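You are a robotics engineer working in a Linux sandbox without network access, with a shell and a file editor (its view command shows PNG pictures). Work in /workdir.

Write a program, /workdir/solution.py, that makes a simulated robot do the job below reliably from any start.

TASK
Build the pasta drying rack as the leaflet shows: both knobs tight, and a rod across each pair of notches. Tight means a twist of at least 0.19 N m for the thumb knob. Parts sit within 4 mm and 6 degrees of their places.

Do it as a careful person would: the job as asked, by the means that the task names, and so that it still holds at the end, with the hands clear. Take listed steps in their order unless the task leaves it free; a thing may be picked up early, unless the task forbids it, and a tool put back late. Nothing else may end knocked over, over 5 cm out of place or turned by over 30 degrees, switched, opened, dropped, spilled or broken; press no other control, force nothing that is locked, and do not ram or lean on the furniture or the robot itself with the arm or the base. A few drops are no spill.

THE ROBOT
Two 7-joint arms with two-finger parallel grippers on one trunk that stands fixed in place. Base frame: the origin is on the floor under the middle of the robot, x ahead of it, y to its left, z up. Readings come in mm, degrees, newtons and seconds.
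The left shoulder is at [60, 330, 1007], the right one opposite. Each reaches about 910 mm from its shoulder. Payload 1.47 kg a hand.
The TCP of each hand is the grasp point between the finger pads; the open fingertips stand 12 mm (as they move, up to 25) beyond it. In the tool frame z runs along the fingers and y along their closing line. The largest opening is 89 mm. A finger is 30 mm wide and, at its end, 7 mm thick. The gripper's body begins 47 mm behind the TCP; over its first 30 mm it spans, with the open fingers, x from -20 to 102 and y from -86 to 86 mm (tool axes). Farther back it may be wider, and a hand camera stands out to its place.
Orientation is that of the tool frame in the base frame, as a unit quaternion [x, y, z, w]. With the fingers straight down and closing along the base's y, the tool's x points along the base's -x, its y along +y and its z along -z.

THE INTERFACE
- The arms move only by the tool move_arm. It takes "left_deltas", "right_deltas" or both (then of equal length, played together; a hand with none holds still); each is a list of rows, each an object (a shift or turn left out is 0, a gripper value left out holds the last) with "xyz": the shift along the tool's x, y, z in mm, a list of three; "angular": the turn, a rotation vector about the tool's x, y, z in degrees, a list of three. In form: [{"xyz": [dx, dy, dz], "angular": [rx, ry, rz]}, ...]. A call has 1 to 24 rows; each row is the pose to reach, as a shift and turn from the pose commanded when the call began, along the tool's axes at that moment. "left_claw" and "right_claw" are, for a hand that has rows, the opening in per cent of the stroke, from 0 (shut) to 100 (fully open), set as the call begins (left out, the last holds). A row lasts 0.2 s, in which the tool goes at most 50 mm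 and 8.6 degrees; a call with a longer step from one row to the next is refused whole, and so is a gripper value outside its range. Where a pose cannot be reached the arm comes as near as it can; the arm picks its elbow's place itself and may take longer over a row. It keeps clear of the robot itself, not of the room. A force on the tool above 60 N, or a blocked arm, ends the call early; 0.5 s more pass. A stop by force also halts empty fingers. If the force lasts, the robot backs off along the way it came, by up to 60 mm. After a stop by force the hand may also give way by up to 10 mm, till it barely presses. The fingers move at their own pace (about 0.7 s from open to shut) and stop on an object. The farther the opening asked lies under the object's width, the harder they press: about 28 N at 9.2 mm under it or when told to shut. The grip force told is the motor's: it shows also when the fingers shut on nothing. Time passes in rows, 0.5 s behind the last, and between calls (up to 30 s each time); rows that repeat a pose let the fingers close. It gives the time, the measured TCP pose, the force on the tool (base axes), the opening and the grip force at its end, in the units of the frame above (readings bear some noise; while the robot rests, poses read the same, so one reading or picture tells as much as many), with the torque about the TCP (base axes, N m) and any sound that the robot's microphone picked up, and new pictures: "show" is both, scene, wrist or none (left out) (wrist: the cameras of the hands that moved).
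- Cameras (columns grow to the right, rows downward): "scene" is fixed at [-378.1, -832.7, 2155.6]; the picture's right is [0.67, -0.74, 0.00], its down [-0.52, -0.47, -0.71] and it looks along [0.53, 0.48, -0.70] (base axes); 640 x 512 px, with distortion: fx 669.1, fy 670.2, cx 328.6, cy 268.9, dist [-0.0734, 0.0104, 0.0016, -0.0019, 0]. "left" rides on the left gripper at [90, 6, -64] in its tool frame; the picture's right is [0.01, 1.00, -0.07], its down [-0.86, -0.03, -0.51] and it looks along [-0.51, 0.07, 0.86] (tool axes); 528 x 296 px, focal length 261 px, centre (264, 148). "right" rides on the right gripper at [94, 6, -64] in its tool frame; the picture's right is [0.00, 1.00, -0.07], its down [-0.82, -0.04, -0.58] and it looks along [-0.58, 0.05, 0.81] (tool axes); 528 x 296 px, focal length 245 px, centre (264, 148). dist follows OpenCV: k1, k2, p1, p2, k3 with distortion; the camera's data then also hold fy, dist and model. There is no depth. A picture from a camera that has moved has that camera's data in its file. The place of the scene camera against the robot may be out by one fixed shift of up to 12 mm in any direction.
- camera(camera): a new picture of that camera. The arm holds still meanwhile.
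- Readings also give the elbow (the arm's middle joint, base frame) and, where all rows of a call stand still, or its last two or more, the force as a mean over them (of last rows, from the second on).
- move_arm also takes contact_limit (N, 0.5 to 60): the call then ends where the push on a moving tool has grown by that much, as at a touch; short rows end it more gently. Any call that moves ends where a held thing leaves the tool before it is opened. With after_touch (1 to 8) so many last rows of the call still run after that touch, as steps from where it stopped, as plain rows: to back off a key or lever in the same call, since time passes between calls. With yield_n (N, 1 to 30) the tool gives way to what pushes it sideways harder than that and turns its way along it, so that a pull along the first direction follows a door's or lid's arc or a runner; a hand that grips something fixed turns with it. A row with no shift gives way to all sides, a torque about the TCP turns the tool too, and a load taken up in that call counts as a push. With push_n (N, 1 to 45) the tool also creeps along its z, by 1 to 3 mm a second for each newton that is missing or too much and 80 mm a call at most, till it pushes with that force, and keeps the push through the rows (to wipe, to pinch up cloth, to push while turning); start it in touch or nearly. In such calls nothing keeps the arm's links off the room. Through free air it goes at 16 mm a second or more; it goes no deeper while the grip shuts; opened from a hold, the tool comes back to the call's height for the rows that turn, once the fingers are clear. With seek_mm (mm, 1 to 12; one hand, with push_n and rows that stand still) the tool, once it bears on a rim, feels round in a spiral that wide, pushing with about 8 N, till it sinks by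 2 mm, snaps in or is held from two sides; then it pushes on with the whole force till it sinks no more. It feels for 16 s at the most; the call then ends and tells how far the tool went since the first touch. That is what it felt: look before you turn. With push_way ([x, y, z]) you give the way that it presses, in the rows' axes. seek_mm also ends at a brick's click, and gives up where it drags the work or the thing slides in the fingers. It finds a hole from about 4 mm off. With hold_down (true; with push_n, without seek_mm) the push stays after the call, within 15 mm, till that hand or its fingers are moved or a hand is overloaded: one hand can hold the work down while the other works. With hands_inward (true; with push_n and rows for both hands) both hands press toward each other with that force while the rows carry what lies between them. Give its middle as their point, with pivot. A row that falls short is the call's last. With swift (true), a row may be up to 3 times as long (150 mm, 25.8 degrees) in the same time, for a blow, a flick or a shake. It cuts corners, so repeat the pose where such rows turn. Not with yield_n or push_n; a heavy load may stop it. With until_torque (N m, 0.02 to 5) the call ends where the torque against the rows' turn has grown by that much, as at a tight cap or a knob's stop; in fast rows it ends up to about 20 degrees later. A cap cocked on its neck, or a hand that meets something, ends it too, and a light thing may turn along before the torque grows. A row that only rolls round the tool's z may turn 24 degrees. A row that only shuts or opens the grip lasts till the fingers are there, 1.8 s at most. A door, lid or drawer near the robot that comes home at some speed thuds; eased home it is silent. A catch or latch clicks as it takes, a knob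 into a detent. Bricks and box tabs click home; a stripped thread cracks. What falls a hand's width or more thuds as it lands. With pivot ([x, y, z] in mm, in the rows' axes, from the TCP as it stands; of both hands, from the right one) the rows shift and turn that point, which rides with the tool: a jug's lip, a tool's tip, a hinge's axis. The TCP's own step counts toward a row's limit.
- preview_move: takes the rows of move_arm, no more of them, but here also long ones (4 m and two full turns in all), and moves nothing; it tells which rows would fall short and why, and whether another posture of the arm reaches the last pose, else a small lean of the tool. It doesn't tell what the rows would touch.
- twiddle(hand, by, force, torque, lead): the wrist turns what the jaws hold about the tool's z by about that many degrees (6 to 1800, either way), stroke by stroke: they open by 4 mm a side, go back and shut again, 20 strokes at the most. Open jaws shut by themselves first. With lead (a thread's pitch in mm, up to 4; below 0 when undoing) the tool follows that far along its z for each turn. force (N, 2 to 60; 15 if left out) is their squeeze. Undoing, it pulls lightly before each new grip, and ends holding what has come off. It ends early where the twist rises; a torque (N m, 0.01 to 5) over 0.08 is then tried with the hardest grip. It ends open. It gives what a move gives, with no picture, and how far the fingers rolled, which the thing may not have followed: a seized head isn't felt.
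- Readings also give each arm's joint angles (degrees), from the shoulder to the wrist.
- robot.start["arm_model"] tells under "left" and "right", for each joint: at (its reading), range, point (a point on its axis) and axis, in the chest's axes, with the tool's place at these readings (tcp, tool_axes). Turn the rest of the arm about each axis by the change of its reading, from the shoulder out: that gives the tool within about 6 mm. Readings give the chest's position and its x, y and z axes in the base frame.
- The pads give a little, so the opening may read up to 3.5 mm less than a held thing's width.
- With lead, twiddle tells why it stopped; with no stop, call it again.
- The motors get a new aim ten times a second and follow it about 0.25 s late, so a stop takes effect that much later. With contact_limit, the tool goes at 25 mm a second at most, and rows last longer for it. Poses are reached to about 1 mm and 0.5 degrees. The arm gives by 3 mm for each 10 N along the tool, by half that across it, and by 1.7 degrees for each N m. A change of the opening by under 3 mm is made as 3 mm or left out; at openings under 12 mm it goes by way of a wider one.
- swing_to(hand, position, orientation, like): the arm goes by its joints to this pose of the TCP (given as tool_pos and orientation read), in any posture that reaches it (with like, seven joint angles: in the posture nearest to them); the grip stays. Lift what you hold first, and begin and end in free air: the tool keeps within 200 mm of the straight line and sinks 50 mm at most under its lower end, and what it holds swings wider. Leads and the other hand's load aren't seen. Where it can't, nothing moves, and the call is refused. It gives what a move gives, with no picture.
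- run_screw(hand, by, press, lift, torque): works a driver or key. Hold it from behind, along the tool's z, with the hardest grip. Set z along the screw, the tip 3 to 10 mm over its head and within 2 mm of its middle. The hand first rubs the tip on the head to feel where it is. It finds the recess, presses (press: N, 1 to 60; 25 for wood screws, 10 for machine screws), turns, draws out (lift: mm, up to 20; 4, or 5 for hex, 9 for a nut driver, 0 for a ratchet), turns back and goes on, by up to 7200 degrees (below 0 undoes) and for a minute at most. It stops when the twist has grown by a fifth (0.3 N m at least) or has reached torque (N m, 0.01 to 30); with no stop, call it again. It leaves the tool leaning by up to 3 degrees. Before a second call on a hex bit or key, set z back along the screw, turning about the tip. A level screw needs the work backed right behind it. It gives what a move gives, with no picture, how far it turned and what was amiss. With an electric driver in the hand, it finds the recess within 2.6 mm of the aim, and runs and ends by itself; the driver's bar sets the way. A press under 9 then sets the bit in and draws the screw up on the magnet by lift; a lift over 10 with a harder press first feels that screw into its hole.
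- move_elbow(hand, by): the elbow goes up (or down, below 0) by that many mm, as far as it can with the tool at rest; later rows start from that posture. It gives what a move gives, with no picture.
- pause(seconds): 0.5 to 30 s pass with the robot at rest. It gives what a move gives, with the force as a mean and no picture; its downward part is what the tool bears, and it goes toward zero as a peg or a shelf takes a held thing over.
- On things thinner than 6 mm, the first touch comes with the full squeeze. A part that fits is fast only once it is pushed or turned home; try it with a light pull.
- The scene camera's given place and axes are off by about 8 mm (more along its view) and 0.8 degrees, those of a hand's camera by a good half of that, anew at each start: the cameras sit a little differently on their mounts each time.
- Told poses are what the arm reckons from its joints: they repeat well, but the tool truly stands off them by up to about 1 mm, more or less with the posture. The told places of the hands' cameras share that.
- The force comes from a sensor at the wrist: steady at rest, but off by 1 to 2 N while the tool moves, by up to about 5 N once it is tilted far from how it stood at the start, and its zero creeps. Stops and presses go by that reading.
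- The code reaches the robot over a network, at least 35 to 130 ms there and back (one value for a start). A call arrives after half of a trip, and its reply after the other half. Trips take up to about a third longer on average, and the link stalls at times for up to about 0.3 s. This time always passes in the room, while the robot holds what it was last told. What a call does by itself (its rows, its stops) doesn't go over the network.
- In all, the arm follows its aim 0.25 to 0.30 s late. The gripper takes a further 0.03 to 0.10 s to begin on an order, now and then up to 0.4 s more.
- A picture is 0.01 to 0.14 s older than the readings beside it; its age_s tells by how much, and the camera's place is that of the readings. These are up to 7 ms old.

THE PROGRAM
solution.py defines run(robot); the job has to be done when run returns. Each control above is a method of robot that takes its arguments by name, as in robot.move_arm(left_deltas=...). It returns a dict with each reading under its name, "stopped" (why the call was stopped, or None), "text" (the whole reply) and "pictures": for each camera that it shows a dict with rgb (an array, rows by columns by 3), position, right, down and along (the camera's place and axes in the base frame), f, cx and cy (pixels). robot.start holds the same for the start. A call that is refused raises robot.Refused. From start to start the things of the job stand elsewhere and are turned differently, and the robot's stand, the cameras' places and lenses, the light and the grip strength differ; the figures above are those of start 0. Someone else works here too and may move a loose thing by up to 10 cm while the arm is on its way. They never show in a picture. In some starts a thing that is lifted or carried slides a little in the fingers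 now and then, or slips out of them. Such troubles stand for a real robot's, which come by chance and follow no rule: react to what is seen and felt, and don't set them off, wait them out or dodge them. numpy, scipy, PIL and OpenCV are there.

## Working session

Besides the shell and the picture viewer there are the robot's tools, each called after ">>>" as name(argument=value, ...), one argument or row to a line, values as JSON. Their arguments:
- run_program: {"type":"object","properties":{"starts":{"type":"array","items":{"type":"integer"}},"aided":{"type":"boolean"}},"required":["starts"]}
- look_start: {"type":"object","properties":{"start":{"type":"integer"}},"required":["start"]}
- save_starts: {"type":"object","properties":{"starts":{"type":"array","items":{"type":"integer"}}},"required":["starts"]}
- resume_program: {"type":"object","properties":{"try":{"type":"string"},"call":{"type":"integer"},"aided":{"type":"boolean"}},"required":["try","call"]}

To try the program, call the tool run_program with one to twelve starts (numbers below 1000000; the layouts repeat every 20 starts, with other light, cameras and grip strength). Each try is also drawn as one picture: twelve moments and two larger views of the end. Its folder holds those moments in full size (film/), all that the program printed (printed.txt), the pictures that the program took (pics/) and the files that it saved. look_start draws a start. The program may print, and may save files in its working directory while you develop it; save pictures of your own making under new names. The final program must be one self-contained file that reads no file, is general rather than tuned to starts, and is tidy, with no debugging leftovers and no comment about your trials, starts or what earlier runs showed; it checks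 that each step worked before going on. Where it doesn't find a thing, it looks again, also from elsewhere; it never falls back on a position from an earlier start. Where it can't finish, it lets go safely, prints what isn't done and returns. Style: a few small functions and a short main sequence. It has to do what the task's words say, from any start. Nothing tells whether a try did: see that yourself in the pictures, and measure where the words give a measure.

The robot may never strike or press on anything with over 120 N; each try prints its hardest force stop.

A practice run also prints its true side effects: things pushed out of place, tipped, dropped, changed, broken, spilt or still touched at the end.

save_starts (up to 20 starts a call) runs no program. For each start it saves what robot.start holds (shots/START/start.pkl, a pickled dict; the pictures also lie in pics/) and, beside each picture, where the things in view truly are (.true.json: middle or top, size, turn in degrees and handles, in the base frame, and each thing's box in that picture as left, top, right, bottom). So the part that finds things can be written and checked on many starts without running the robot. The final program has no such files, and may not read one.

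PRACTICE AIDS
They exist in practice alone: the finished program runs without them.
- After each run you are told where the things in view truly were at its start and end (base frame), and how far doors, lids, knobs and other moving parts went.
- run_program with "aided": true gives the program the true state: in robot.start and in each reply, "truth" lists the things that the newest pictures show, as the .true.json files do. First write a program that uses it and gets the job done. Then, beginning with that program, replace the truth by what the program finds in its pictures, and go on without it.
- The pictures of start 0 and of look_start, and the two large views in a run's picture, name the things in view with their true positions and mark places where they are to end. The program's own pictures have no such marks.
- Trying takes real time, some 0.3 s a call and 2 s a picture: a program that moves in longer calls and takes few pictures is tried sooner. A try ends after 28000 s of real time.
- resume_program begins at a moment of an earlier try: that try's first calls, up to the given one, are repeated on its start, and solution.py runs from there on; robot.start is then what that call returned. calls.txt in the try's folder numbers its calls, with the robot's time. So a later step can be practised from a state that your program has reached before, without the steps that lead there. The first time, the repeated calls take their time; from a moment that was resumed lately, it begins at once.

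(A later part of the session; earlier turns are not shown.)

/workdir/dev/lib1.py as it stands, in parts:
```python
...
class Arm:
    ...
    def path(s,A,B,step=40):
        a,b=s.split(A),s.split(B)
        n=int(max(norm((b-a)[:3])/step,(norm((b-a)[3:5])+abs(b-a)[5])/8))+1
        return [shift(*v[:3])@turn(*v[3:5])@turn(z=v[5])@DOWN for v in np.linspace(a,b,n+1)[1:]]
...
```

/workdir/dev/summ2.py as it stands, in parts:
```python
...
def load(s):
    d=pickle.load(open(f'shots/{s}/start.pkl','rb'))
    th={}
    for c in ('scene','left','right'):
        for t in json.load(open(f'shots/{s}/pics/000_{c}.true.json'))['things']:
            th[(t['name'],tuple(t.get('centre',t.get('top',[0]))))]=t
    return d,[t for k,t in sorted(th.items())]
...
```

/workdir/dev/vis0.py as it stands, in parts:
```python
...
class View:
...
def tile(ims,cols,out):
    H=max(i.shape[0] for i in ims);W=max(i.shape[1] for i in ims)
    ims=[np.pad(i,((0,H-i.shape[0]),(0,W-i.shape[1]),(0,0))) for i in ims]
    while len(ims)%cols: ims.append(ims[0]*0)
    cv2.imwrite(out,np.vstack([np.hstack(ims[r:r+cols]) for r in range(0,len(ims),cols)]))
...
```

```bash
cd /workdir && ls . dev runs && cat dev/lib1.py && cat dev/vis0.py
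```

```text
.:
dev
pics
runs
shots
solution.py
start0

dev:
a.png
a1.png
a2.png
b.png
col.py
fix13.pkl
lib0.py
lib1.py
m1.py
m2.py
m3.py
m4.py
mont.py
scenes0.png
scenes1.png
summ.py
summ2.py
vis0.py

runs:
002_start1
003_start7
005_start13
006_start3
007_start1
007_start2
007_start4
007_start5
007_start6
007_start7
007_start8
007_start9
import numpy as np, cv2, pickle, json
from scipy.spatial.transform import Rotation
inv=np.linalg.inv; norm=np.linalg.norm
def shift(x=0.,y=0.,z=0.):
    T=np.eye(4); T[:3,3]=x,y,z; return T
def turn(x=0.,y=0.,z=0.):
    T=np.eye(4); T[:3,:3]=cv2.Rodrigues(np.radians([x,y,z]).astype(float))[0]; return T
def rotvec(T): return Rotation.from_matrix(T[:3,:3]).as_rotvec(degrees=True)
def wrap(a,period=360): return (a+period/2)%period-period/2
def heading(v): return np.degrees(np.arctan2(v[1],v[0]))
def apply(T,p): return np.asarray(p)@T[:3,:3].T+T[:3,3]
DOWN=turn(x=180)
def down(p,yaw,pitch=0): return shift(*p)@turn(z=yaw)@DOWN@turn(y=pitch)

class Arm:
    def __init__(s, robot, hand):
        s.r=robot; s.h=hand; s.last=robot.start
        s.model=robot.start['arm_model'][hand]
        s.shoulder=np.add(s.model['point'][1],robot.start['chest position'])
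        s.aim=s.pose; s.log=[]
    @property
    def pose(s):
        T=shift(*s.last[s.h+'_tool_pos']); T[:3,:3]=Rotation.from_quat(s.last[s.h+'_orientation']).as_matrix(); return T
    @property
    def width(s): return s.last[s.h+'_gripper_width']
    def az(s,p): return heading(np.array(p)[:2]-s.shoulder[:2])
    def split(s,T):
        axis=np.cross([0,0,-1],T[:3,2]); 
        lean=axis/max(norm(axis),1e-9)*np.degrees(np.arccos(np.clip(-T[2,2],-1,1)))
        out=s.az(T[:3,3])
        return np.r_[T[:3,3],lean[:2],out+wrap(heading((turn(*-lean)@T)[:3,0])-out)]
    def path(s,A,B,step=40):
        a,b=s.split(A),s.split(B)
        n=int(max(norm((b-a)[:3])/step,(norm((b-a)[3:5])+abs(b-a)[5])/8))+1
        return [shift(*v[:3])@turn(*v[3:5])@turn(z=v[5])@DOWN for v in np.linspace(a,b,n+1)[1:]]
    def go(s,T=None,claw=None,step=40,hold=0,**kw):
        T=s.aim if T is None else T
        poses=s.path(s.aim,T,step)+[T]*hold
        for i in range(0,len(poses),24):
            D=[inv(s.aim)@P for P in poses[i:i+24]]
            args={s.h+'_deltas':[{'xyz':d[:3,3].tolist(),'angular':rotvec(d).tolist()} for d in D]}
            if claw is not None: args[s.h+'_claw']=claw/.89
            s.last=s.r.move_arm(**args,**kw)
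            s.aim=s.aim@D[-1]
            gap=inv(s.aim)@s.pose
            if s.last['stopped']:
                s.aim=s.pose@shift(*-(s.pose[:3,:3].T@s.last[s.h+'_ft_force'])*[.15,.15,.3])
                s.say('STOP'); break
            elif s.notes(): s.say('NOTE')
            if norm(s.last[s.h+'_ft_force'])<3 and norm(D[-1][:3,3])>3:
                k=1 if norm(gap[:3,3])>2 else .4
                if k==1: s.say('GAP')
                s.aim=s.aim@shift(*gap[:3,3]*k)@turn(*rotvec(gap)*k)
        return s.last
    def notes(s):
        return [l for l in s.last['text'].split('\n') if not l.startswith(('left_','right_','chest','t:','left joints','right joints'))]
    def pic(s,tag=''):
        rep=s.r.camera(camera=s.h)
        s.log.append((tag,s.h,{k:v for k,v in rep.items() if k!='text'},{k:v for k,v in s.last.items() if k not in('text','pictures')}))
        return rep
    def say(s,tag=''):
        l=s.last;h=s.h
        print(tag,'t',l['t'],l[h+'_tool_pos'],'err',np.round((s.pose-s.aim)[:3,3],1),np.round(rotvec(s.pose@inv(s.aim)),1),'F',l[h+'_ft_force'],'T',l[h+'_torque'],'w',l[h+'_gripper_width'],l[h+'_grasp_force'],'q',[int(x) for x in l[h+'_joint angles']],s.notes())
def things(rep,name): return [t for t in rep['truth'] if name in t['name']]
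def view_pose(target,yaw,dist,pitch=0):
    cam=np.array([92,6,-64]); d=np.array([-.47,.06,.88])
    return down(target,yaw,pitch)@shift(*-(cam+d*dist))
from lib1 import *
from scipy.spatial import ConvexHull
from scipy.optimize import least_squares
def box(x,y,z):
    f=lambda v: (-v/2,v/2) if np.isscalar(v) else v
    return np.array([[a,b,c] for a in f(x) for b in f(y) for c in f(z)],float)
def drum(d,z,n=24):
    a=np.arange(n)*2*np.pi/n
    return np.array([[d/2*np.cos(t),d/2*np.sin(t),h] for t in a for h in z])
class Shape:
    def __init__(s,solids,marks=(),pitch=3.):
        hulls=[ConvexHull(v) for v in solids]
        s.planes=[np.unique(h.equations.round(5),axis=0) for h in hulls]
        rows=[]
        def add(a,b,n1,n2):
            n=int(norm(b-a)/pitch)+1
            rows.extend(np.r_[a+(b-a)*(i+.5)/n,(b-a)/norm(b-a),n1,n2] for i in range(n))
        for h in hulls:
            for i,near in enumerate(h.neighbors):
                for j in near[near>i]:
                    n1,n2=h.equations[[i,j],:3]
                    if n1@n2<.9999: add(*h.points[np.intersect1d(*h.simplices[[i,j]])],n1,n2)
        for m in marks:
            for a,b in zip(m,np.roll(m,1,0)): add(a,b,[0,0,1],[0,0,-1])
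        E=np.array(rows).reshape(-1,4,3)
        touch=sum(((E[:,0]@p[:,:3].T+p[:,3]).max(1)<.01).astype(int) for p in s.planes)
        s.edges=E[touch<2]
    def hides(s,eye,pts):
        out=np.zeros(len(pts),bool)
        for p in s.planes:
            a=p[:,:3]@eye+p[:,3]+.05; b=pts@p[:,:3].T+p[:,3]+.05
            with np.errstate(all='ignore'): t=a/(a-b)
            enter=np.where(a>0,np.where(b<0,t,2),0).max(1); leave=np.where((a<0)&(b>0),t,1).min(1)
            out|=enter<leave
        return out
    def outline(s,eye):
        p,t,n1,n2=s.edges.transpose(1,0,2)
        f1,f2=((eye-p)*n1).sum(1)>0,((eye-p)*n2).sum(1)>0
        k=(f1!=f2)|(f1&((n1*n2).sum(1)<.75))
        k[k]=~s.hides(eye,p[k])
        return p[k],t[k]
def square(x,w,z): return np.array([[x-w/2,-w/2,z],[x+w/2,-w/2,z],[x+w/2,w/2,z],[x-w/2,w/2,z]])
class View:
    def __init__(s,entry):
        s.tag,h,rep,last=entry; s.hand=h; s.last=last; s.truth=rep.get('truth')
        p=rep['pictures'][h]; s.rgb=p['rgb']; s.img=cv2.GaussianBlur(s.rgb.astype(np.float32),(0,0),.7)
        s.f=p['f']; s.c=np.array([p['cx'],p['cy']])-.5
        s.told=shift(*p['position']); s.told[:3,:3]=Rotation.from_matrix(np.c_[p['right'],p['down'],p['along']]).as_matrix()
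        s.tool=toolpose(last,h); s.width=last[h+'_gripper_width']; s.fix=np.eye(4)
    @property
    def pose(s): return s.told@s.fix
    def px(s,q): return q[...,:2]/np.maximum(q[...,2:],1e-3)*s.f+s.c
    def project(s,p): return s.px(apply(inv(s.pose),p))
def toolpose(last,h):
    T=shift(*last[h+'_tool_pos']); T[:3,:3]=Rotation.from_quat(last[h+'_orientation']).as_matrix(); return T
def sample(img,uv,mode=cv2.INTER_LINEAR):
    return cv2.remap(img,uv.astype(np.float32),None,mode,borderMode=cv2.BORDER_CONSTANT)
def find_edges(v,shape,M,reach):
    p,t=shape.outline(inv(M)[:3,3])
    q=apply(M,p); uv=v.px(q); d=v.px(apply(M,p+t*.5))-uv
    k=(q[:,2]>20)&(uv>reach+3).all(1)&(uv<np.array(v.img.shape[1::-1])-reach-4).all(1)
    if k.sum()==0: return p[k],uv[k],uv[k],uv[k,0]
    p,uv,d=p[k],uv[k],d[k]; d/=norm(d,axis=1,keepdims=True)+1e-9; n=d[:,::-1]*[1,-1]
    o=np.arange(-reach-1,reach+1.01,.5)
    prof=sum(sample(v.img,uv[:,None]+n[:,None]*o[:,None]+d[:,None]*a,cv2.INTER_CUBIC) for a in (-1,0,1))/3
    g=norm(prof[:,2:]-prof[:,:-2],axis=2); o=o[2:-2]
    l,m,r=g[:,:-2],g[:,1:-1],g[:,2:]
    sc=np.where((m>=l)&(m>r),m*np.exp(-(o/reach)**2),0)
    i=np.arange(len(p)),sc.argmax(1)
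    off=o[i[1]]+.25*(r[i]-l[i])/np.maximum(2*m[i]-l[i]-r[i],1e-3)
    w=np.clip(sc[i]/10,0,1)
    return p,uv+n*np.where(w>0,off,0)[:,None],n,w
def nudge(x): return shift(*x[:3])@turn(*x[3:6])
def fit(terms,sigma,reaches=(8,6,4,3,2,2),x=None):
    """terms(x)-> list of (view,shape,M)"""
    sigma=np.array(sigma,float); x=np.zeros(len(sigma)) if x is None else x.copy()
    for reach in reaches:
        obs=[find_edges(v,sh,M,reach) for v,sh,M in terms(x)]
        def res(x): return np.concatenate([((v.px(apply(M,p))-uv)*n).sum(1) for (v,_,M),(p,uv,n,w) in zip(terms(x),obs)])
        w0=np.concatenate([o[3] for o in obs]); r=res(x)
        J=np.array([(res(x+e*1e-3)-r)*1e3 for e in np.diag(sigma)]).T
        dx=np.zeros(len(x))
        for _ in range(5):
            w=w0/(1+((r+J@dx)/(reach/4))**2)
            dx=-np.linalg.solve((J.T*w)@J+np.eye(len(x)),(J.T*w)@r+x/sigma)
        x+=dx*sigma
    r=r+J@dx
    return x,np.mean((w0>.3)&(abs(r)<1)),np.median(abs(r[w0>.3]))
def draw(v,items,sc=3,crop=None):
    im=cv2.resize(v.rgb[:,:,::-1],None,fx=sc,fy=sc,interpolation=cv2.INTER_CUBIC)
    for sh,M in items:
        p,t=sh.outline(inv(M)[:3,3]); q=apply(M,p)
        for u in (v.px(q[q[:,2]>10])+.5)*sc-.5: 
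            if abs(u).max()<1e4: cv2.circle(im,tuple(np.round(u).astype(int)),0 if sc<3 else 1,(255,0,255),-1)
    return im
def ortho(v,T,xs,ys,res):
    X,Y=np.meshgrid(np.arange(xs[0],xs[1],res),np.arange(ys[0],ys[1],res))
    im=sample(v.rgb,v.project(apply(T,np.dstack([X,Y,0*X]))),cv2.INTER_CUBIC)[:,:,::-1].copy()
    return im
def grid(im,xs,ys,res,step,gain=1):
    im=np.clip(255*(im/255.)**(1/gain),0,255).astype(np.uint8)
    for x in range(int(np.ceil(xs[0]/step))*step,int(xs[1]),step):
        u=int(round((x-xs[0])/res)); im[::4,u:u+1]=(0,255,255); cv2.putText(im,str(x),(u+1,10),0,.35,(255,255,255))
    for y in range(int(np.ceil(ys[0]/step))*step,int(ys[1]),step):
        u=int(round((y-ys[0])/res)); im[u:u+1,::4]=(0,255,255); cv2.putText(im,str(y),(1,u-1),0,.35,(255,255,255))
    return im
def tile(ims,cols,out):
    H=max(i.shape[0] for i in ims);W=max(i.shape[1] for i in ims)
    ims=[np.pad(i,((0,H-i.shape[0]),(0,W-i.shape[1]),(0,0))) for i in ims]
    while len(ims)%cols: ims.append(ims[0]*0)
    cv2.imwrite(out,np.vstack([np.hstack(ims[r:r+cols]) for r in range(0,len(ims),cols)]))
def scale(s): return np.diag([s,s,s,1.])
```

```bash
cd /workdir && cat dev/m3.py dev/m4.py dev/summ2.py dev/mont.py && sed -n '/^def run/,$p' solution.py | head -150; nproc; free -g
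```

```text
from vis0 import *
BASE=Shape([box(240,120,(0,28))],pitch=6)
def loadrun(path):
    V=[View(e) for e in pickle.load(open(path+'/log.pkl','rb'))]
    b=[t for v in V for t in v.truth if 'base' in t['name']][0]
    T0=shift(*b['centre'][:2],b['foot_top_z'][0])@turn(z=b['yaw'])@scale(b['size'][0]/240)
    for h in ('left','right'):
        vs=[v for v in V if v.hand==h and v.tag in('base','survey')][:9 if h=='left' else 8]
        def terms(x): return [(v,BASE,inv(v.told@nudge(x[:6]))@T0@shift(*x[6:9])@turn(z=x[9])@scale(1+x[10])) for v in vs]
        x,q,m=fit(terms,[4,4,4,.6,.6,.6,10,10,10,3,.05],(12,10,8,6,4,3,2,2,2))
        print(path[-2:],h[0],' '.join('%.2f'%a for a in x[:10]),'%.3f'%x[10],round(q,2))
        for v in V:
            if v.hand==h: v.fix=nudge(x[:6])
    return V,b['size'][0]/240
if __name__=='__main__':
  ims=[];im2=[];sets=[]
  for s in (2,4,5,7,8,9):
    V,sc=loadrun(f'/workdir/runs/007_start{s}')
    for i,v in enumerate(V):
        if v.tag=='knobside':
            t=min([t for t in v.truth if 'knob' in t['name']],key=lambda t:norm((t['centre']-v.tool[:3,3])[:2]))
            for u in (V[i-1],v):
                uv=u.project(t['centre']); r=22 if u is not v else 40
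                c=cv2.getRectSubPix(u.rgb[:,:,::-1].copy(),(2*r,2*r),tuple(map(float,uv)))
                ims.append((255*(cv2.resize(c,(240,240),interpolation=cv2.INTER_CUBIC)/255)**.6).astype(np.uint8))
    if s==2:
        for tag in ('post4','bar4','knob4','rod4','rod6','knob6'):
            im2.append([v for v in V if v.tag==tag][-1].rgb[:,:,::-1])
  tile(ims,6,'a1.png'); tile(im2,3,'a2.png'); a,b=cv2.imread('a1.png'),cv2.imread('a2.png'); cv2.imwrite('a.png',np.vstack([np.pad(a,((0,0),(0,b.shape[1]-a.shape[1]),(0,0))),b]))
import vis0
from vis0 import *
import sys
G=float(sys.argv[1])
def find_edges(v,shape,M,reach):
    p,t=shape.outline(inv(M)[:3,3])
    q=apply(M,p); uv=v.px(q); d=v.px(apply(M,p+t*.5))-uv
    k=(q[:,2]>20)&(uv>reach+3).all(1)&(uv<np.array(v.img.shape[1::-1])-reach-4).all(1)
    if k.sum()==0: return p[k],uv[k],uv[k],uv[k,0]
    p,uv,d=p[k],uv[k],d[k]; d/=norm(d,axis=1,keepdims=True)+1e-9; n=d[:,::-1]*[1,-1]
    o=np.arange(-reach-1,reach+1.01,.5)
    prof=sum(sample(v.img,uv[:,None]+n[:,None]*o[:,None]+d[:,None]*a,cv2.INTER_CUBIC) for a in (-1,0,1)).clip(1)/3
    lvl=prof.mean((1,2),keepdims=True); prof=(prof/lvl)**G*lvl/G
    g=norm(prof[:,2:]-prof[:,:-2],axis=2); o=o[2:-2]
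    l,m,r=g[:,:-2],g[:,1:-1],g[:,2:]
    sc=np.where((m>=l)&(m>r),m*np.exp(-(o/reach)**2),0)
    i=np.arange(len(p)),sc.argmax(1)
    off=o[i[1]]+.25*(r[i]-l[i])/np.maximum(2*m[i]-l[i]-r[i],1e-3)
    w=np.clip(sc[i]/10,0,1)
    return p,uv+n*np.where(w>0,off,0)[:,None],n,w
vis0.find_edges=find_edges
BASE=Shape([box(240,120,(0,28))],pitch=6)
def tip(w): return np.sqrt(55**2-(w/2-9)**2)-30
FING=Shape([box(30,(0,7),(-30,0))],pitch=1); e=FING.edges[:,0]; FING.edges=FING.edges[(e[:,2]>-28)&((e[:,2]>-.01)|((e[:,1]<.01)&(e[:,0]<0)))]
out=[];fo=[]
for s in (1,2,4,5,6,7,8,9):
    V=[View(e) for e in pickle.load(open(f'/workdir/runs/007_start{s}/log.pkl','rb'))]
    b=[t for v in V for t in v.truth if 'base' in t['name']][0]; sc=b['size'][0]/240
    T0=shift(*b['centre'][:2],(b['centre'][2]+sum(b['foot_top_z']))/3-14*sc)@turn(z=b['yaw'])@scale(sc)
    for h in ('left','right'):
        vs=[v for v in V if v.hand==h and v.tag in('base','survey')][:9 if h=='left' else 8]
        def terms(x): return [(v,BASE,inv(v.told@nudge(x[:6]))@T0@shift(*x[6:9])@turn(z=x[9])@scale(1+x[10])) for v in vs]
        x,q,m=fit(terms,[4,4,7,.6,.6,.6,10,10,10,3,.05],(12,10,8,6,4,3,2,2,2))
        out.append(np.r_[T0[:3,:3]@x[6:9],x[9],x[10]*100,q,m])
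        def ft(y): return [(v,FING,inv(v.told@nudge(x[:6]))@v.tool@shift(y[0],y[1],y[2]+tip(v.width))@np.diag([1,sg,1,1])@shift(y=v.width/2+y[3])) for v in vs for sg in (1,-1)]
        y,q,m=fit(ft,[3,3,3,3],(8,6,4,3,2,2)); fo.append(np.r_[y,q,m,out[-1][2]])
np.set_printoptions(precision=2,suppress=True)
print(G,'base',np.mean(out,0),np.std(out,0)); print('  finger',np.mean(fo,0),np.std(fo,0),np.corrcoef(np.array(fo)[:,2],np.array(fo)[:,-1])[0,1])
import json,pickle,sys,numpy as np,os
def load(s):
    d=pickle.load(open(f'shots/{s}/start.pkl','rb'))
    th={}
    for c in ('scene','left','right'):
        for t in json.load(open(f'shots/{s}/pics/000_{c}.true.json'))['things']:
            th[(t['name'],tuple(t.get('centre',t.get('top',[0]))))]=t
    return d,[t for k,t in sorted(th.items())]
if __name__=='__main__':
  for s in map(int,sys.argv[1:]):
    d,th=load(s)
    o=f"{s} {'dist' in d['pictures']['left'] or 'dist' in d['pictures']['right'] or ''}"
    for t in th:
        n=t['name']
        if any(k in n for k in ('base','knob','crossbar')) or (t.get('tilt') and 'rod' not in n):
            o+=f" {n.split()[-1][:4]}{[int(x) for x in t['centre']]}{int(t['yaw'])}"+(f"/T{t['tilt']}" if t['tilt'] else '')+(f" L{t['size'][0]:.0f}" if 'base' in n else '')
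        if not any(k in n for k in ('base','knob','crossbar','mat','post','rod','leaflet','napkin')): o+=' '+n
    print(o.replace(', ',','))
import sys,cv2,numpy as np
out=sys.argv[1]; cols=int(sys.argv[2]); sc=float(sys.argv[3]); fs=sys.argv[4:]
ims=[]
for f in fs:
    i=cv2.imread(f); i=cv2.resize(i,None,fx=sc,fy=sc,interpolation=cv2.INTER_CUBIC if sc>1 else cv2.INTER_AREA)
    cv2.putText(i,'/'.join(f.replace('/pics','').split('/')[-2:]),(3,12),0,0.4,(0,255,255),1); ims.append(i)
H=max(i.shape[0] for i in ims);W=max(i.shape[1] for i in ims)
ims=[np.pad(i,((0,H-i.shape[0]),(0,W-i.shape[1]),(0,0))) for i in ims]
while len(ims)%cols: ims.append(np.zeros_like(ims[0]))
cv2.imwrite(out,np.vstack([np.hstack(ims[r:r+cols]) for r in range(0,len(ims),cols)]))
def run(robot):
    L=Arm(robot,'left'); R=Arm(robot,'right'); R.log=L.log
    try: job(robot,L,R)
    finally: pickle.dump(L.log,open('log.pkl','wb'))
def job(robot,L,R):
    known={}
    def survey(A,spots):
        A.go(shift(z=1120-A.aim[2,3])@A.aim)
        for x,y,yaw in spots:
            A.go(down([x,y,1220],yaw,30)@shift(-90,0,64)); r=A.pic('survey')
            for t in r['truth']: known[t['name'],tuple(np.round(np.array(t['centre'])/12))]=t
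    def park(A): A.go(shift(z=max(0,1050-A.aim[2,3]))@A.aim); A.go(down([280,A.shoulder[1]*1.4,1120],0))
    park(R); survey(L,[(380,380,0),(560,380,0),(560,120,0),(400,60,-20)])
    st={'truth':list(known.values())}
    base=things(st,'base')[0]; bc=np.array(base['centre']); table=base['foot_top_z'][0]
    def calib(A):
        a=A.az(bc)
        far=max(0,norm((bc-A.shoulder)[:2])-520)
        c=bc-far*np.array([np.cos(np.radians(a)),np.sin(np.radians(a)),0])
        for yaw,d,p in ((-135,370,0),(-70,370,0),(0,370,15),(70,370,0),(135,370,0)):
            A.go(view_pose(c,a+yaw,d,p)); A.pic('base')
    calib(L); park(L); survey(R,[(380,-300,0),(560,-300,0),(500,-50,20)]); calib(R); park(R)
    uniq=[]
    for t in known.values():
        if not any(u['name']==t['name'] and norm(np.subtract(u['centre'],t['centre']))<20 for u in uniq): uniq.append(t)
    st={'truth':uniq}
    s=base['size'][0]/240
    B=shift(bc[0],bc[1],table)@turn(z=base['yaw'])
    def near(A,p,yaw,per): a=A.az(p); return a+wrap(yaw-a,per)
    def up(A,z): return A.go(shift(z=table+z-A.aim[2,3])@A.aim)
    def now(A,p,tag):
        c=things(A.pic(tag),p['name'])
        q=min(c,key=lambda t:norm(np.subtract(t['centre'],p['centre']))) if c else None
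        if q is None or norm(np.subtract(q['centre'],p['centre']))>3: print('MOVED',tag,A.last['t'],p['centre'],[(u['centre'],u['yaw'],u['tilt']) for u in c]); return None
        return q
    def carry(A,p,T,G,tag,claw,over):
        up(A,270); A.go(shift(z=table+270-T[2,3])@T,claw=claw); A.go(shift(z=60)@T)
        if not now(A,p,tag): return
        A.go(T)
        if not now(A,p,tag+'0'): return
        A.go(claw=0,hold=4); A.pic(tag+'1'); print('held',tag,A.last['t'],A.width)
        for i,P in enumerate((shift(z=table+270-T[2,3])@T,shift(z=table+270-G[2,3])@G,shift(z=over)@G)):
            A.go(P); r=A.pic(tag+'%d'%(i+2))
            if A.last['stopped'] or A.width<5:
                robot.pause(seconds=2)
                print('LOST',tag,A.width,[(u['centre'],u['yaw'],u['tilt']) for u in things(robot.camera(camera='scene'),p['name'])]); A.go(claw=89); up(A,270); A.pic('lost'); return
            c=things(r,p['name'])
            if c:
                q=min(c,key=lambda t:norm((t['centre']-A.pose[:3,3])[:2])); print('  inhand',(apply(inv(A.pose),q['centre'])-apply(inv(T),p['centre'])).round(0),q['tilt'],end='')
        print()
        A.go(shift(z=-4)@G,step=3,contact_limit=6 if 'rod' not in tag else 3); print('  at',(A.pose-G)[:3,3].round(1)); A.pic(tag+'5')
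        A.go(claw=min(claw,A.width+10),hold=3); A.go(shift(z=60)@A.aim); A.pic(tag+'6')
        now(A,base,'chk')
        return True
    socks=sorted([apply(B,[sg*90*s,0,180*s]) for sg in(1,-1)],key=lambda p:p[1])
    ok=True
    for p,so in zip(sorted(things(st,'post'),key=lambda t:t['centre'][1]),socks):
        c=np.array(p['centre']); g=np.r_[c[:2],p['foot_top_z'][0]+170*s-2]
        if not carry(L,p,down(g,near(L,g,p['yaw'],90)),down(so-[0,0,2],near(L,so,base['yaw'],90)),'post',50,26): return
    for p,so in zip(things(st,'crossbar'),socks):
        c=np.array(p['centre']); g=np.r_[c[:2],p['foot_top_z'][0]+28]
        if not carry(L,p,down(g,near(L,g,p['yaw'],180)),down(so+[0,0,28],near(L,so,base['yaw']+90,180)),'bar',40,40): return
    for p,so in zip(things(st,'knob'),socks):
        c=np.array(p['centre']); g=np.r_[c[:2],p['foot_top_z'][0]+29]
        if p['tilt']>3 or c[1]-bc[1]<200:
            up(L,270)
            for yaw in (150,90): L.go(down(np.r_[c[:2],table+270],yaw)@shift(x=40),claw=89); L.pic('knobfar')
            L.go(down(np.r_[c[:2],table+110],120)@shift(x=40)); L.pic('knobside'); continue
        carry(L,p,down(g,90),down(so+[0,0,22*s+6+29],L.az(so)),'knob',45,12)
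    park(L)
    for p,k in zip(things(st,'rod'),(-100,-68,-36,36,68,100)):
        c=np.array(p['centre']); g=c+[0,0,17]; so=apply(B,[0,k*s,195.5*s+17])
        carry(R,p,down(g,near(R,g,p['yaw']+90,180)),down(so,near(R,so,base['yaw'],180)),'rod',26,20)
    up(R,290); R.pic('end'); survey(R,[(380,-300,0),(500,-50,20)]); park(R)
2
               total        used        free      shared  buff/cache   available
Mem:               3           0           3           0           0           3
Swap:              0           0           0
```

```bash
cd /workdir && python3 -c "
import pickle,json
d=pickle.load(open('shots/0/start.pkl','rb'))
print(d['arm_model'])
print({k:v for k,v in d['pictures']['left'].items() if k!='rgb'})
import sys; sys.path.insert(0,'dev')
from summ2 import load
for t in load(2)[1]: print({k:v for k,v in t.items() if k not in('box',)})
"; python3 dev/summ2.py 0 1 2 3 4 5 6 7 8 9 10 11 12 13 14 15 16 17 18 19; python3 -c "import numpy,scipy,cv2,sys;print(numpy.__version__,scipy.__version__,cv2.__version__,sys.version)"
```

```text
{'left': {'at': [-12.84, 9.28, -29.0, 84.83, 4.49, 87.0, 138.26], 'range': [[-175.0, 175.0], [-116.0, 118.0], [-175.0, 175.0], [-3.0, 181.0], [-175.0, 175.0], [-95.0, 178.0], [-175.0, 175.0]], 'point': [[60.0, 330.0, 0.0], [60.0, 330.0, 0.0], [106.1, 340.5, 289.2], [144.6, 375.4, 281.8], [406.8, 601.3, 341.2], [406.8, 601.3, 341.2], [463.5, 652.0, 244.3]], 'axis': [[0.0, 0.0, -1.0], [-0.2223, 0.975, 0.0], [-0.1573, -0.0359, -0.9869], [-0.661, 0.7463, 0.0782], [-0.7449, -0.6652, 0.0516], [-0.666, 0.7459, 0.0], [-0.0005, -0.0005, 1.0]], 'slides': [False, False, False, False, False, False, False], 'tcp': [463.6, 652.1, 94.5], 'tool_axes': [[-1.0, -0.0003, -0.0005], [-0.0003, 1.0, 0.0005], [0.0005, 0.0005, -1.0]]}, 'right': {'at':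 [63.37, -36.43, -36.0, 125.01, -20.46, 86.07, -145.49], 'range': [[-175.0, 175.0], [-116.0, 118.0], [-175.0, 175.0], [-3.0, 181.0], [-175.0, 175.0], [-95.0, 178.0], [-175.0, 175.0]], 'point': [[60.0, -330.0, 0.0], [60.0, -330.0, 0.0], [-18.0, -485.5, 235.7], [24.9, -468.8, 261.0], [325.9, -294.7, 310.0], [325.9, -294.7, 310.0], [388.5, -251.6, 213.1]], 'axis': [[0.0, 0.0, 1.0], [-0.8939, 0.4482, 0.0], [-0.2662, -0.5309, 0.8046], [-0.5112, 0.7854, 0.3491], [0.822, 0.5654, -0.0682], [-0.5667, 0.8239, 0.0003], [0.0001, 0.0004, -1.0]], 'slides': [False, False, False, False, False, False, False], 'tcp': [388.5, -251.5, 63.3], 'tool_axes': [[-1.0, -0.0001, -0.0001], [-0.0001, 1.0, 0.0004], [0.0001, 0.0004, -1.0]]}}
{'position': array([ 374.4,  658.7, 1167. ]), 'right': array([-0.0121,  0.9972,  0.0746]), 'down': array([ 0.8578, -0.028 ,  0.5133]), 'along': array([ 0.514 ,  0.0702, -0.855 ]), 'f': 260.8, 'cx': 264.0, 'cy': 148.0, 'age_s': 0.036}
{'name': 'blue drying mat', 'centre': [368.0, 456.0, 760.0], 'size': [262.0, 273.0, 25.0], 'yaw': -87.0, 'tilt': 0, 'foot_top_z': [747.0, 772.0]}
{'name': 'checked napkin', 'centre': [399.0, 873.0, 770.0], 'corners': [[309.0, 935.0, 748.0], [312.0, 816.0, 754.0], [544.0, 819.0, 748.0], [520.0, 938.0, 756.0]], 'top_z': 820.0, 'own_corners': [[376.0, 805.0, 748.0], [301.0, 899.0, 754.0], [349.0, 955.0, 748.0], [536.0, 835.0, 748.0]], 'lies_open': 0.27}
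{'name': 'drying rod', 'centre': [393.0, -296.0, 773.0], 'size': [13.0, 13.0, 252.0], 'yaw': 36.0, 'tilt': 90, 'foot_top_z': [766.0, 779.0]}
{'name': 'drying rod', 'centre': [423.0, -275.0, 773.0], 'size': [13.0, 13.0, 252.0], 'yaw': 36.0, 'tilt': 90, 'foot_top_z': [766.0, 779.0]}
{'name': 'drying rod', 'centre': [453.0, -253.0, 773.0], 'size': [13.0, 13.0, 252.0], 'yaw': 36.0, 'tilt': 90, 'foot_top_z': [766.0, 779.0]}
{'name': 'drying rod', 'centre': [483.0, -232.0, 773.0], 'size': [13.0, 13.0, 252.0], 'yaw': 36.0, 'tilt': 90, 'foot_top_z': [766.0, 779.0]}
{'name': 'drying rod', 'centre': [514.0, -210.0, 773.0], 'size': [13.0, 13.0, 252.0], 'yaw': -144.0, 'tilt': 90, 'foot_top_z': [766.0, 779.0]}
{'name': 'drying rod', 'centre': [544.0, -189.0, 773.0], 'size': [13.0, 13.0, 252.0], 'yaw': -144.0, 'tilt': 90, 'foot_top_z': [766.0, 779.0]}
{'name': 'green marble base', 'centre': [443.0, 119.0, 762.0], 'size': [252.0, 126.0, 29.0], 'yaw': -100.0, 'tilt': 0, 'foot_top_z': [747.0, 776.0]}
{'name': 'notched crossbar', 'centre': [263.0, 450.0, 767.0], 'size': [243.0, 23.0, 23.0], 'yaw': -87.0, 'tilt': 0, 'foot_top_z': [755.0, 778.0]}
{'name': 'notched crossbar', 'centre': [324.0, 454.0, 767.0], 'size': [243.0, 23.0, 23.0], 'yaw': -87.0, 'tilt': 0, 'foot_top_z': [755.0, 778.0]}
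{'name': 'purple drying mat', 'centre': [469.0, -243.0, 759.0], 'size': [231.0, 240.0, 23.0], 'yaw': -54.0, 'tilt': 0, 'foot_top_z': [747.0, 770.0]}
{'name': 'rack post', 'centre': [453.0, 534.0, 862.0], 'size': [21.0, 21.0, 213.0], 'yaw': 93.0, 'tilt': 0, 'foot_top_z': [755.0, 968.0]}
{'name': 'rack post', 'centre': [460.0, 408.0, 862.0], 'size': [21.0, 21.0, 213.0], 'yaw': -87.0, 'tilt': 0, 'foot_top_z': [755.0, 968.0]}
{'name': 'thumb knob', 'centre': [399.0, 342.0, 766.0], 'size': [29.0, 29.0, 21.0], 'yaw': -126.0, 'tilt': 0, 'foot_top_z': [755.0, 776.0]}
{'name': 'thumb knob', 'centre': [509.0, 569.0, 761.0], 'size': [29.0, 29.0, 21.0], 'yaw': -100.0, 'tilt': 86, 'foot_top_z': [742.0, 780.0]}
0  base[663,-67,750]-91 L244 cros[497,232,755]-86 cros[556,236,755]-86 knob[643,353,754]165 knob[711,348,754]105
1  base[574,107,762]-33 L256 cros[479,431,767]-93 cros[540,427,767]-93 knob[612,319,766]30 knob[660,297,766]-71
2  base[443,119,762]-100 L252 cros[263,450,767]-87 cros[324,454,767]-87 knob[399,342,766]-126 knob[509,569,761]-100/T86
3  base[459,46,758]-134 L236 cros[330,386,763]-98 cros[387,378,763]-98 knob[417,258,762]15 knob[473,273,762]-34
4  base[410,37,753]165 L234 cros[312,458,750]-100 cros[418,362,758]-95 knob[366,255,757]-67 knob[578,217,750]-147/T7
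5  base[414,13,744]-88 L232 cros[311,302,749]-87 cros[367,305,749]-87 knob[521,316,748]-116 knob[555,272,744]93/T86
6  base[533,104,759]-173 L226 cros[420,354,764]-94 cros[474,350,764]-94 knob[661,242,755]102 knob[663,287,755]14
7  base[530,6,760]-3 L256 cros[443,352,766]-96 cros[504,345,766]-96 knob[562,251,765]70 knob[697,327,760]96/T86
8  base[591,118,753]-170 L247 cros[455,394,758]-85 cros[515,399,758]-85 knob[593,289,757]-143 knob[752,287,749]-164/T180
9  base[584,55,763]-57 L250 cros[483,371,768]-96 cros[543,364,768]-96 knob[554,222,760]78/T6 knob[708,250,767]103
10  base[474,38,745]3 L228 cros[371,381,750]-93 cros[426,378,750]-93 knob[545,224,741]-157 knob[577,295,749]24
11  base[432,37,753]-87 L229 cros[292,343,758]-86 cros[347,347,758]-86 knob[456,252,757]-45 knob[504,350,757]-126
12  base[485,137,754]-100 L252 cros[294,438,759]-84 cros[355,445,759]-84 knob[432,331,758]-17 knob[534,359,758]-75
13  base[382,112,757]82 L258 cros[280,413,762]-90 cros[342,414,762]-90 knob[252,459,761]173 knob[413,515,761]-3
14  base[597,-21,754]55 L222 cros[442,265,758]-89 cros[495,266,758]-89 knob[541,352,757]-11 knob[688,224,750]97
15  base[389,90,764]-175 L243 cros[247,439,769]-92 cros[336,429,769]-90 knob[469,287,760]132 knob[508,458,768]146
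16  base[423,-15,751]-17 L250 cros[308,253,757]-91 cros[368,252,757]-91 knob[451,342,756]10 knob[532,133,756]-8
17  base[510,23,751]-58 L238 cros[445,364,756]-104 cros[501,350,756]-104 knob[578,247,755]-94 knob[681,377,755]-32
18  base[491,-37,758]-83 L246 cros[373,296,763]-94 cros[432,292,763]-94 knob[510,205,762]-81 knob[581,156,762]-88
19  base[511,31,756]5 L246 cros[390,338,762]-92 cros[449,336,762]-92 knob[496,189,752]166 knob[595,223,761]-77
2.3.5 1.16.1 4.12.0 3.13.15 (main, Aug  5 2026, 12:25:43) [GCC 15.3.0]
```

```bash
cd /workdir/dev && python3 -c "
from vis0 import *
V=[View(e) for e in pickle.load(open('../runs/007_start2/log.pkl','rb'))]
S=[v for v in V if v.tag in('survey','base')]
print([(v.tag,v.hand) for v in S])
tile([cv2.resize(v.rgb[:,:,::-1],None,fx=.75,fy=.75,interpolation=cv2.INTER_AREA) for v in S[:16]],4,'a.png')
"
```

```text
[('survey', 'left'), ('survey', 'left'), ('survey', 'left'), ('survey', 'left'), ('base', 'left'), ('base', 'left'), ('base', 'left'), ('base', 'left'), ('base', 'left'), ('survey', 'right'), ('survey', 'right'), ('survey', 'right'), ('base', 'right'), ('base', 'right'), ('base', 'right'), ('base', 'right'), ('base', 'right'), ('survey', 'right'), ('survey', 'right')]
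```

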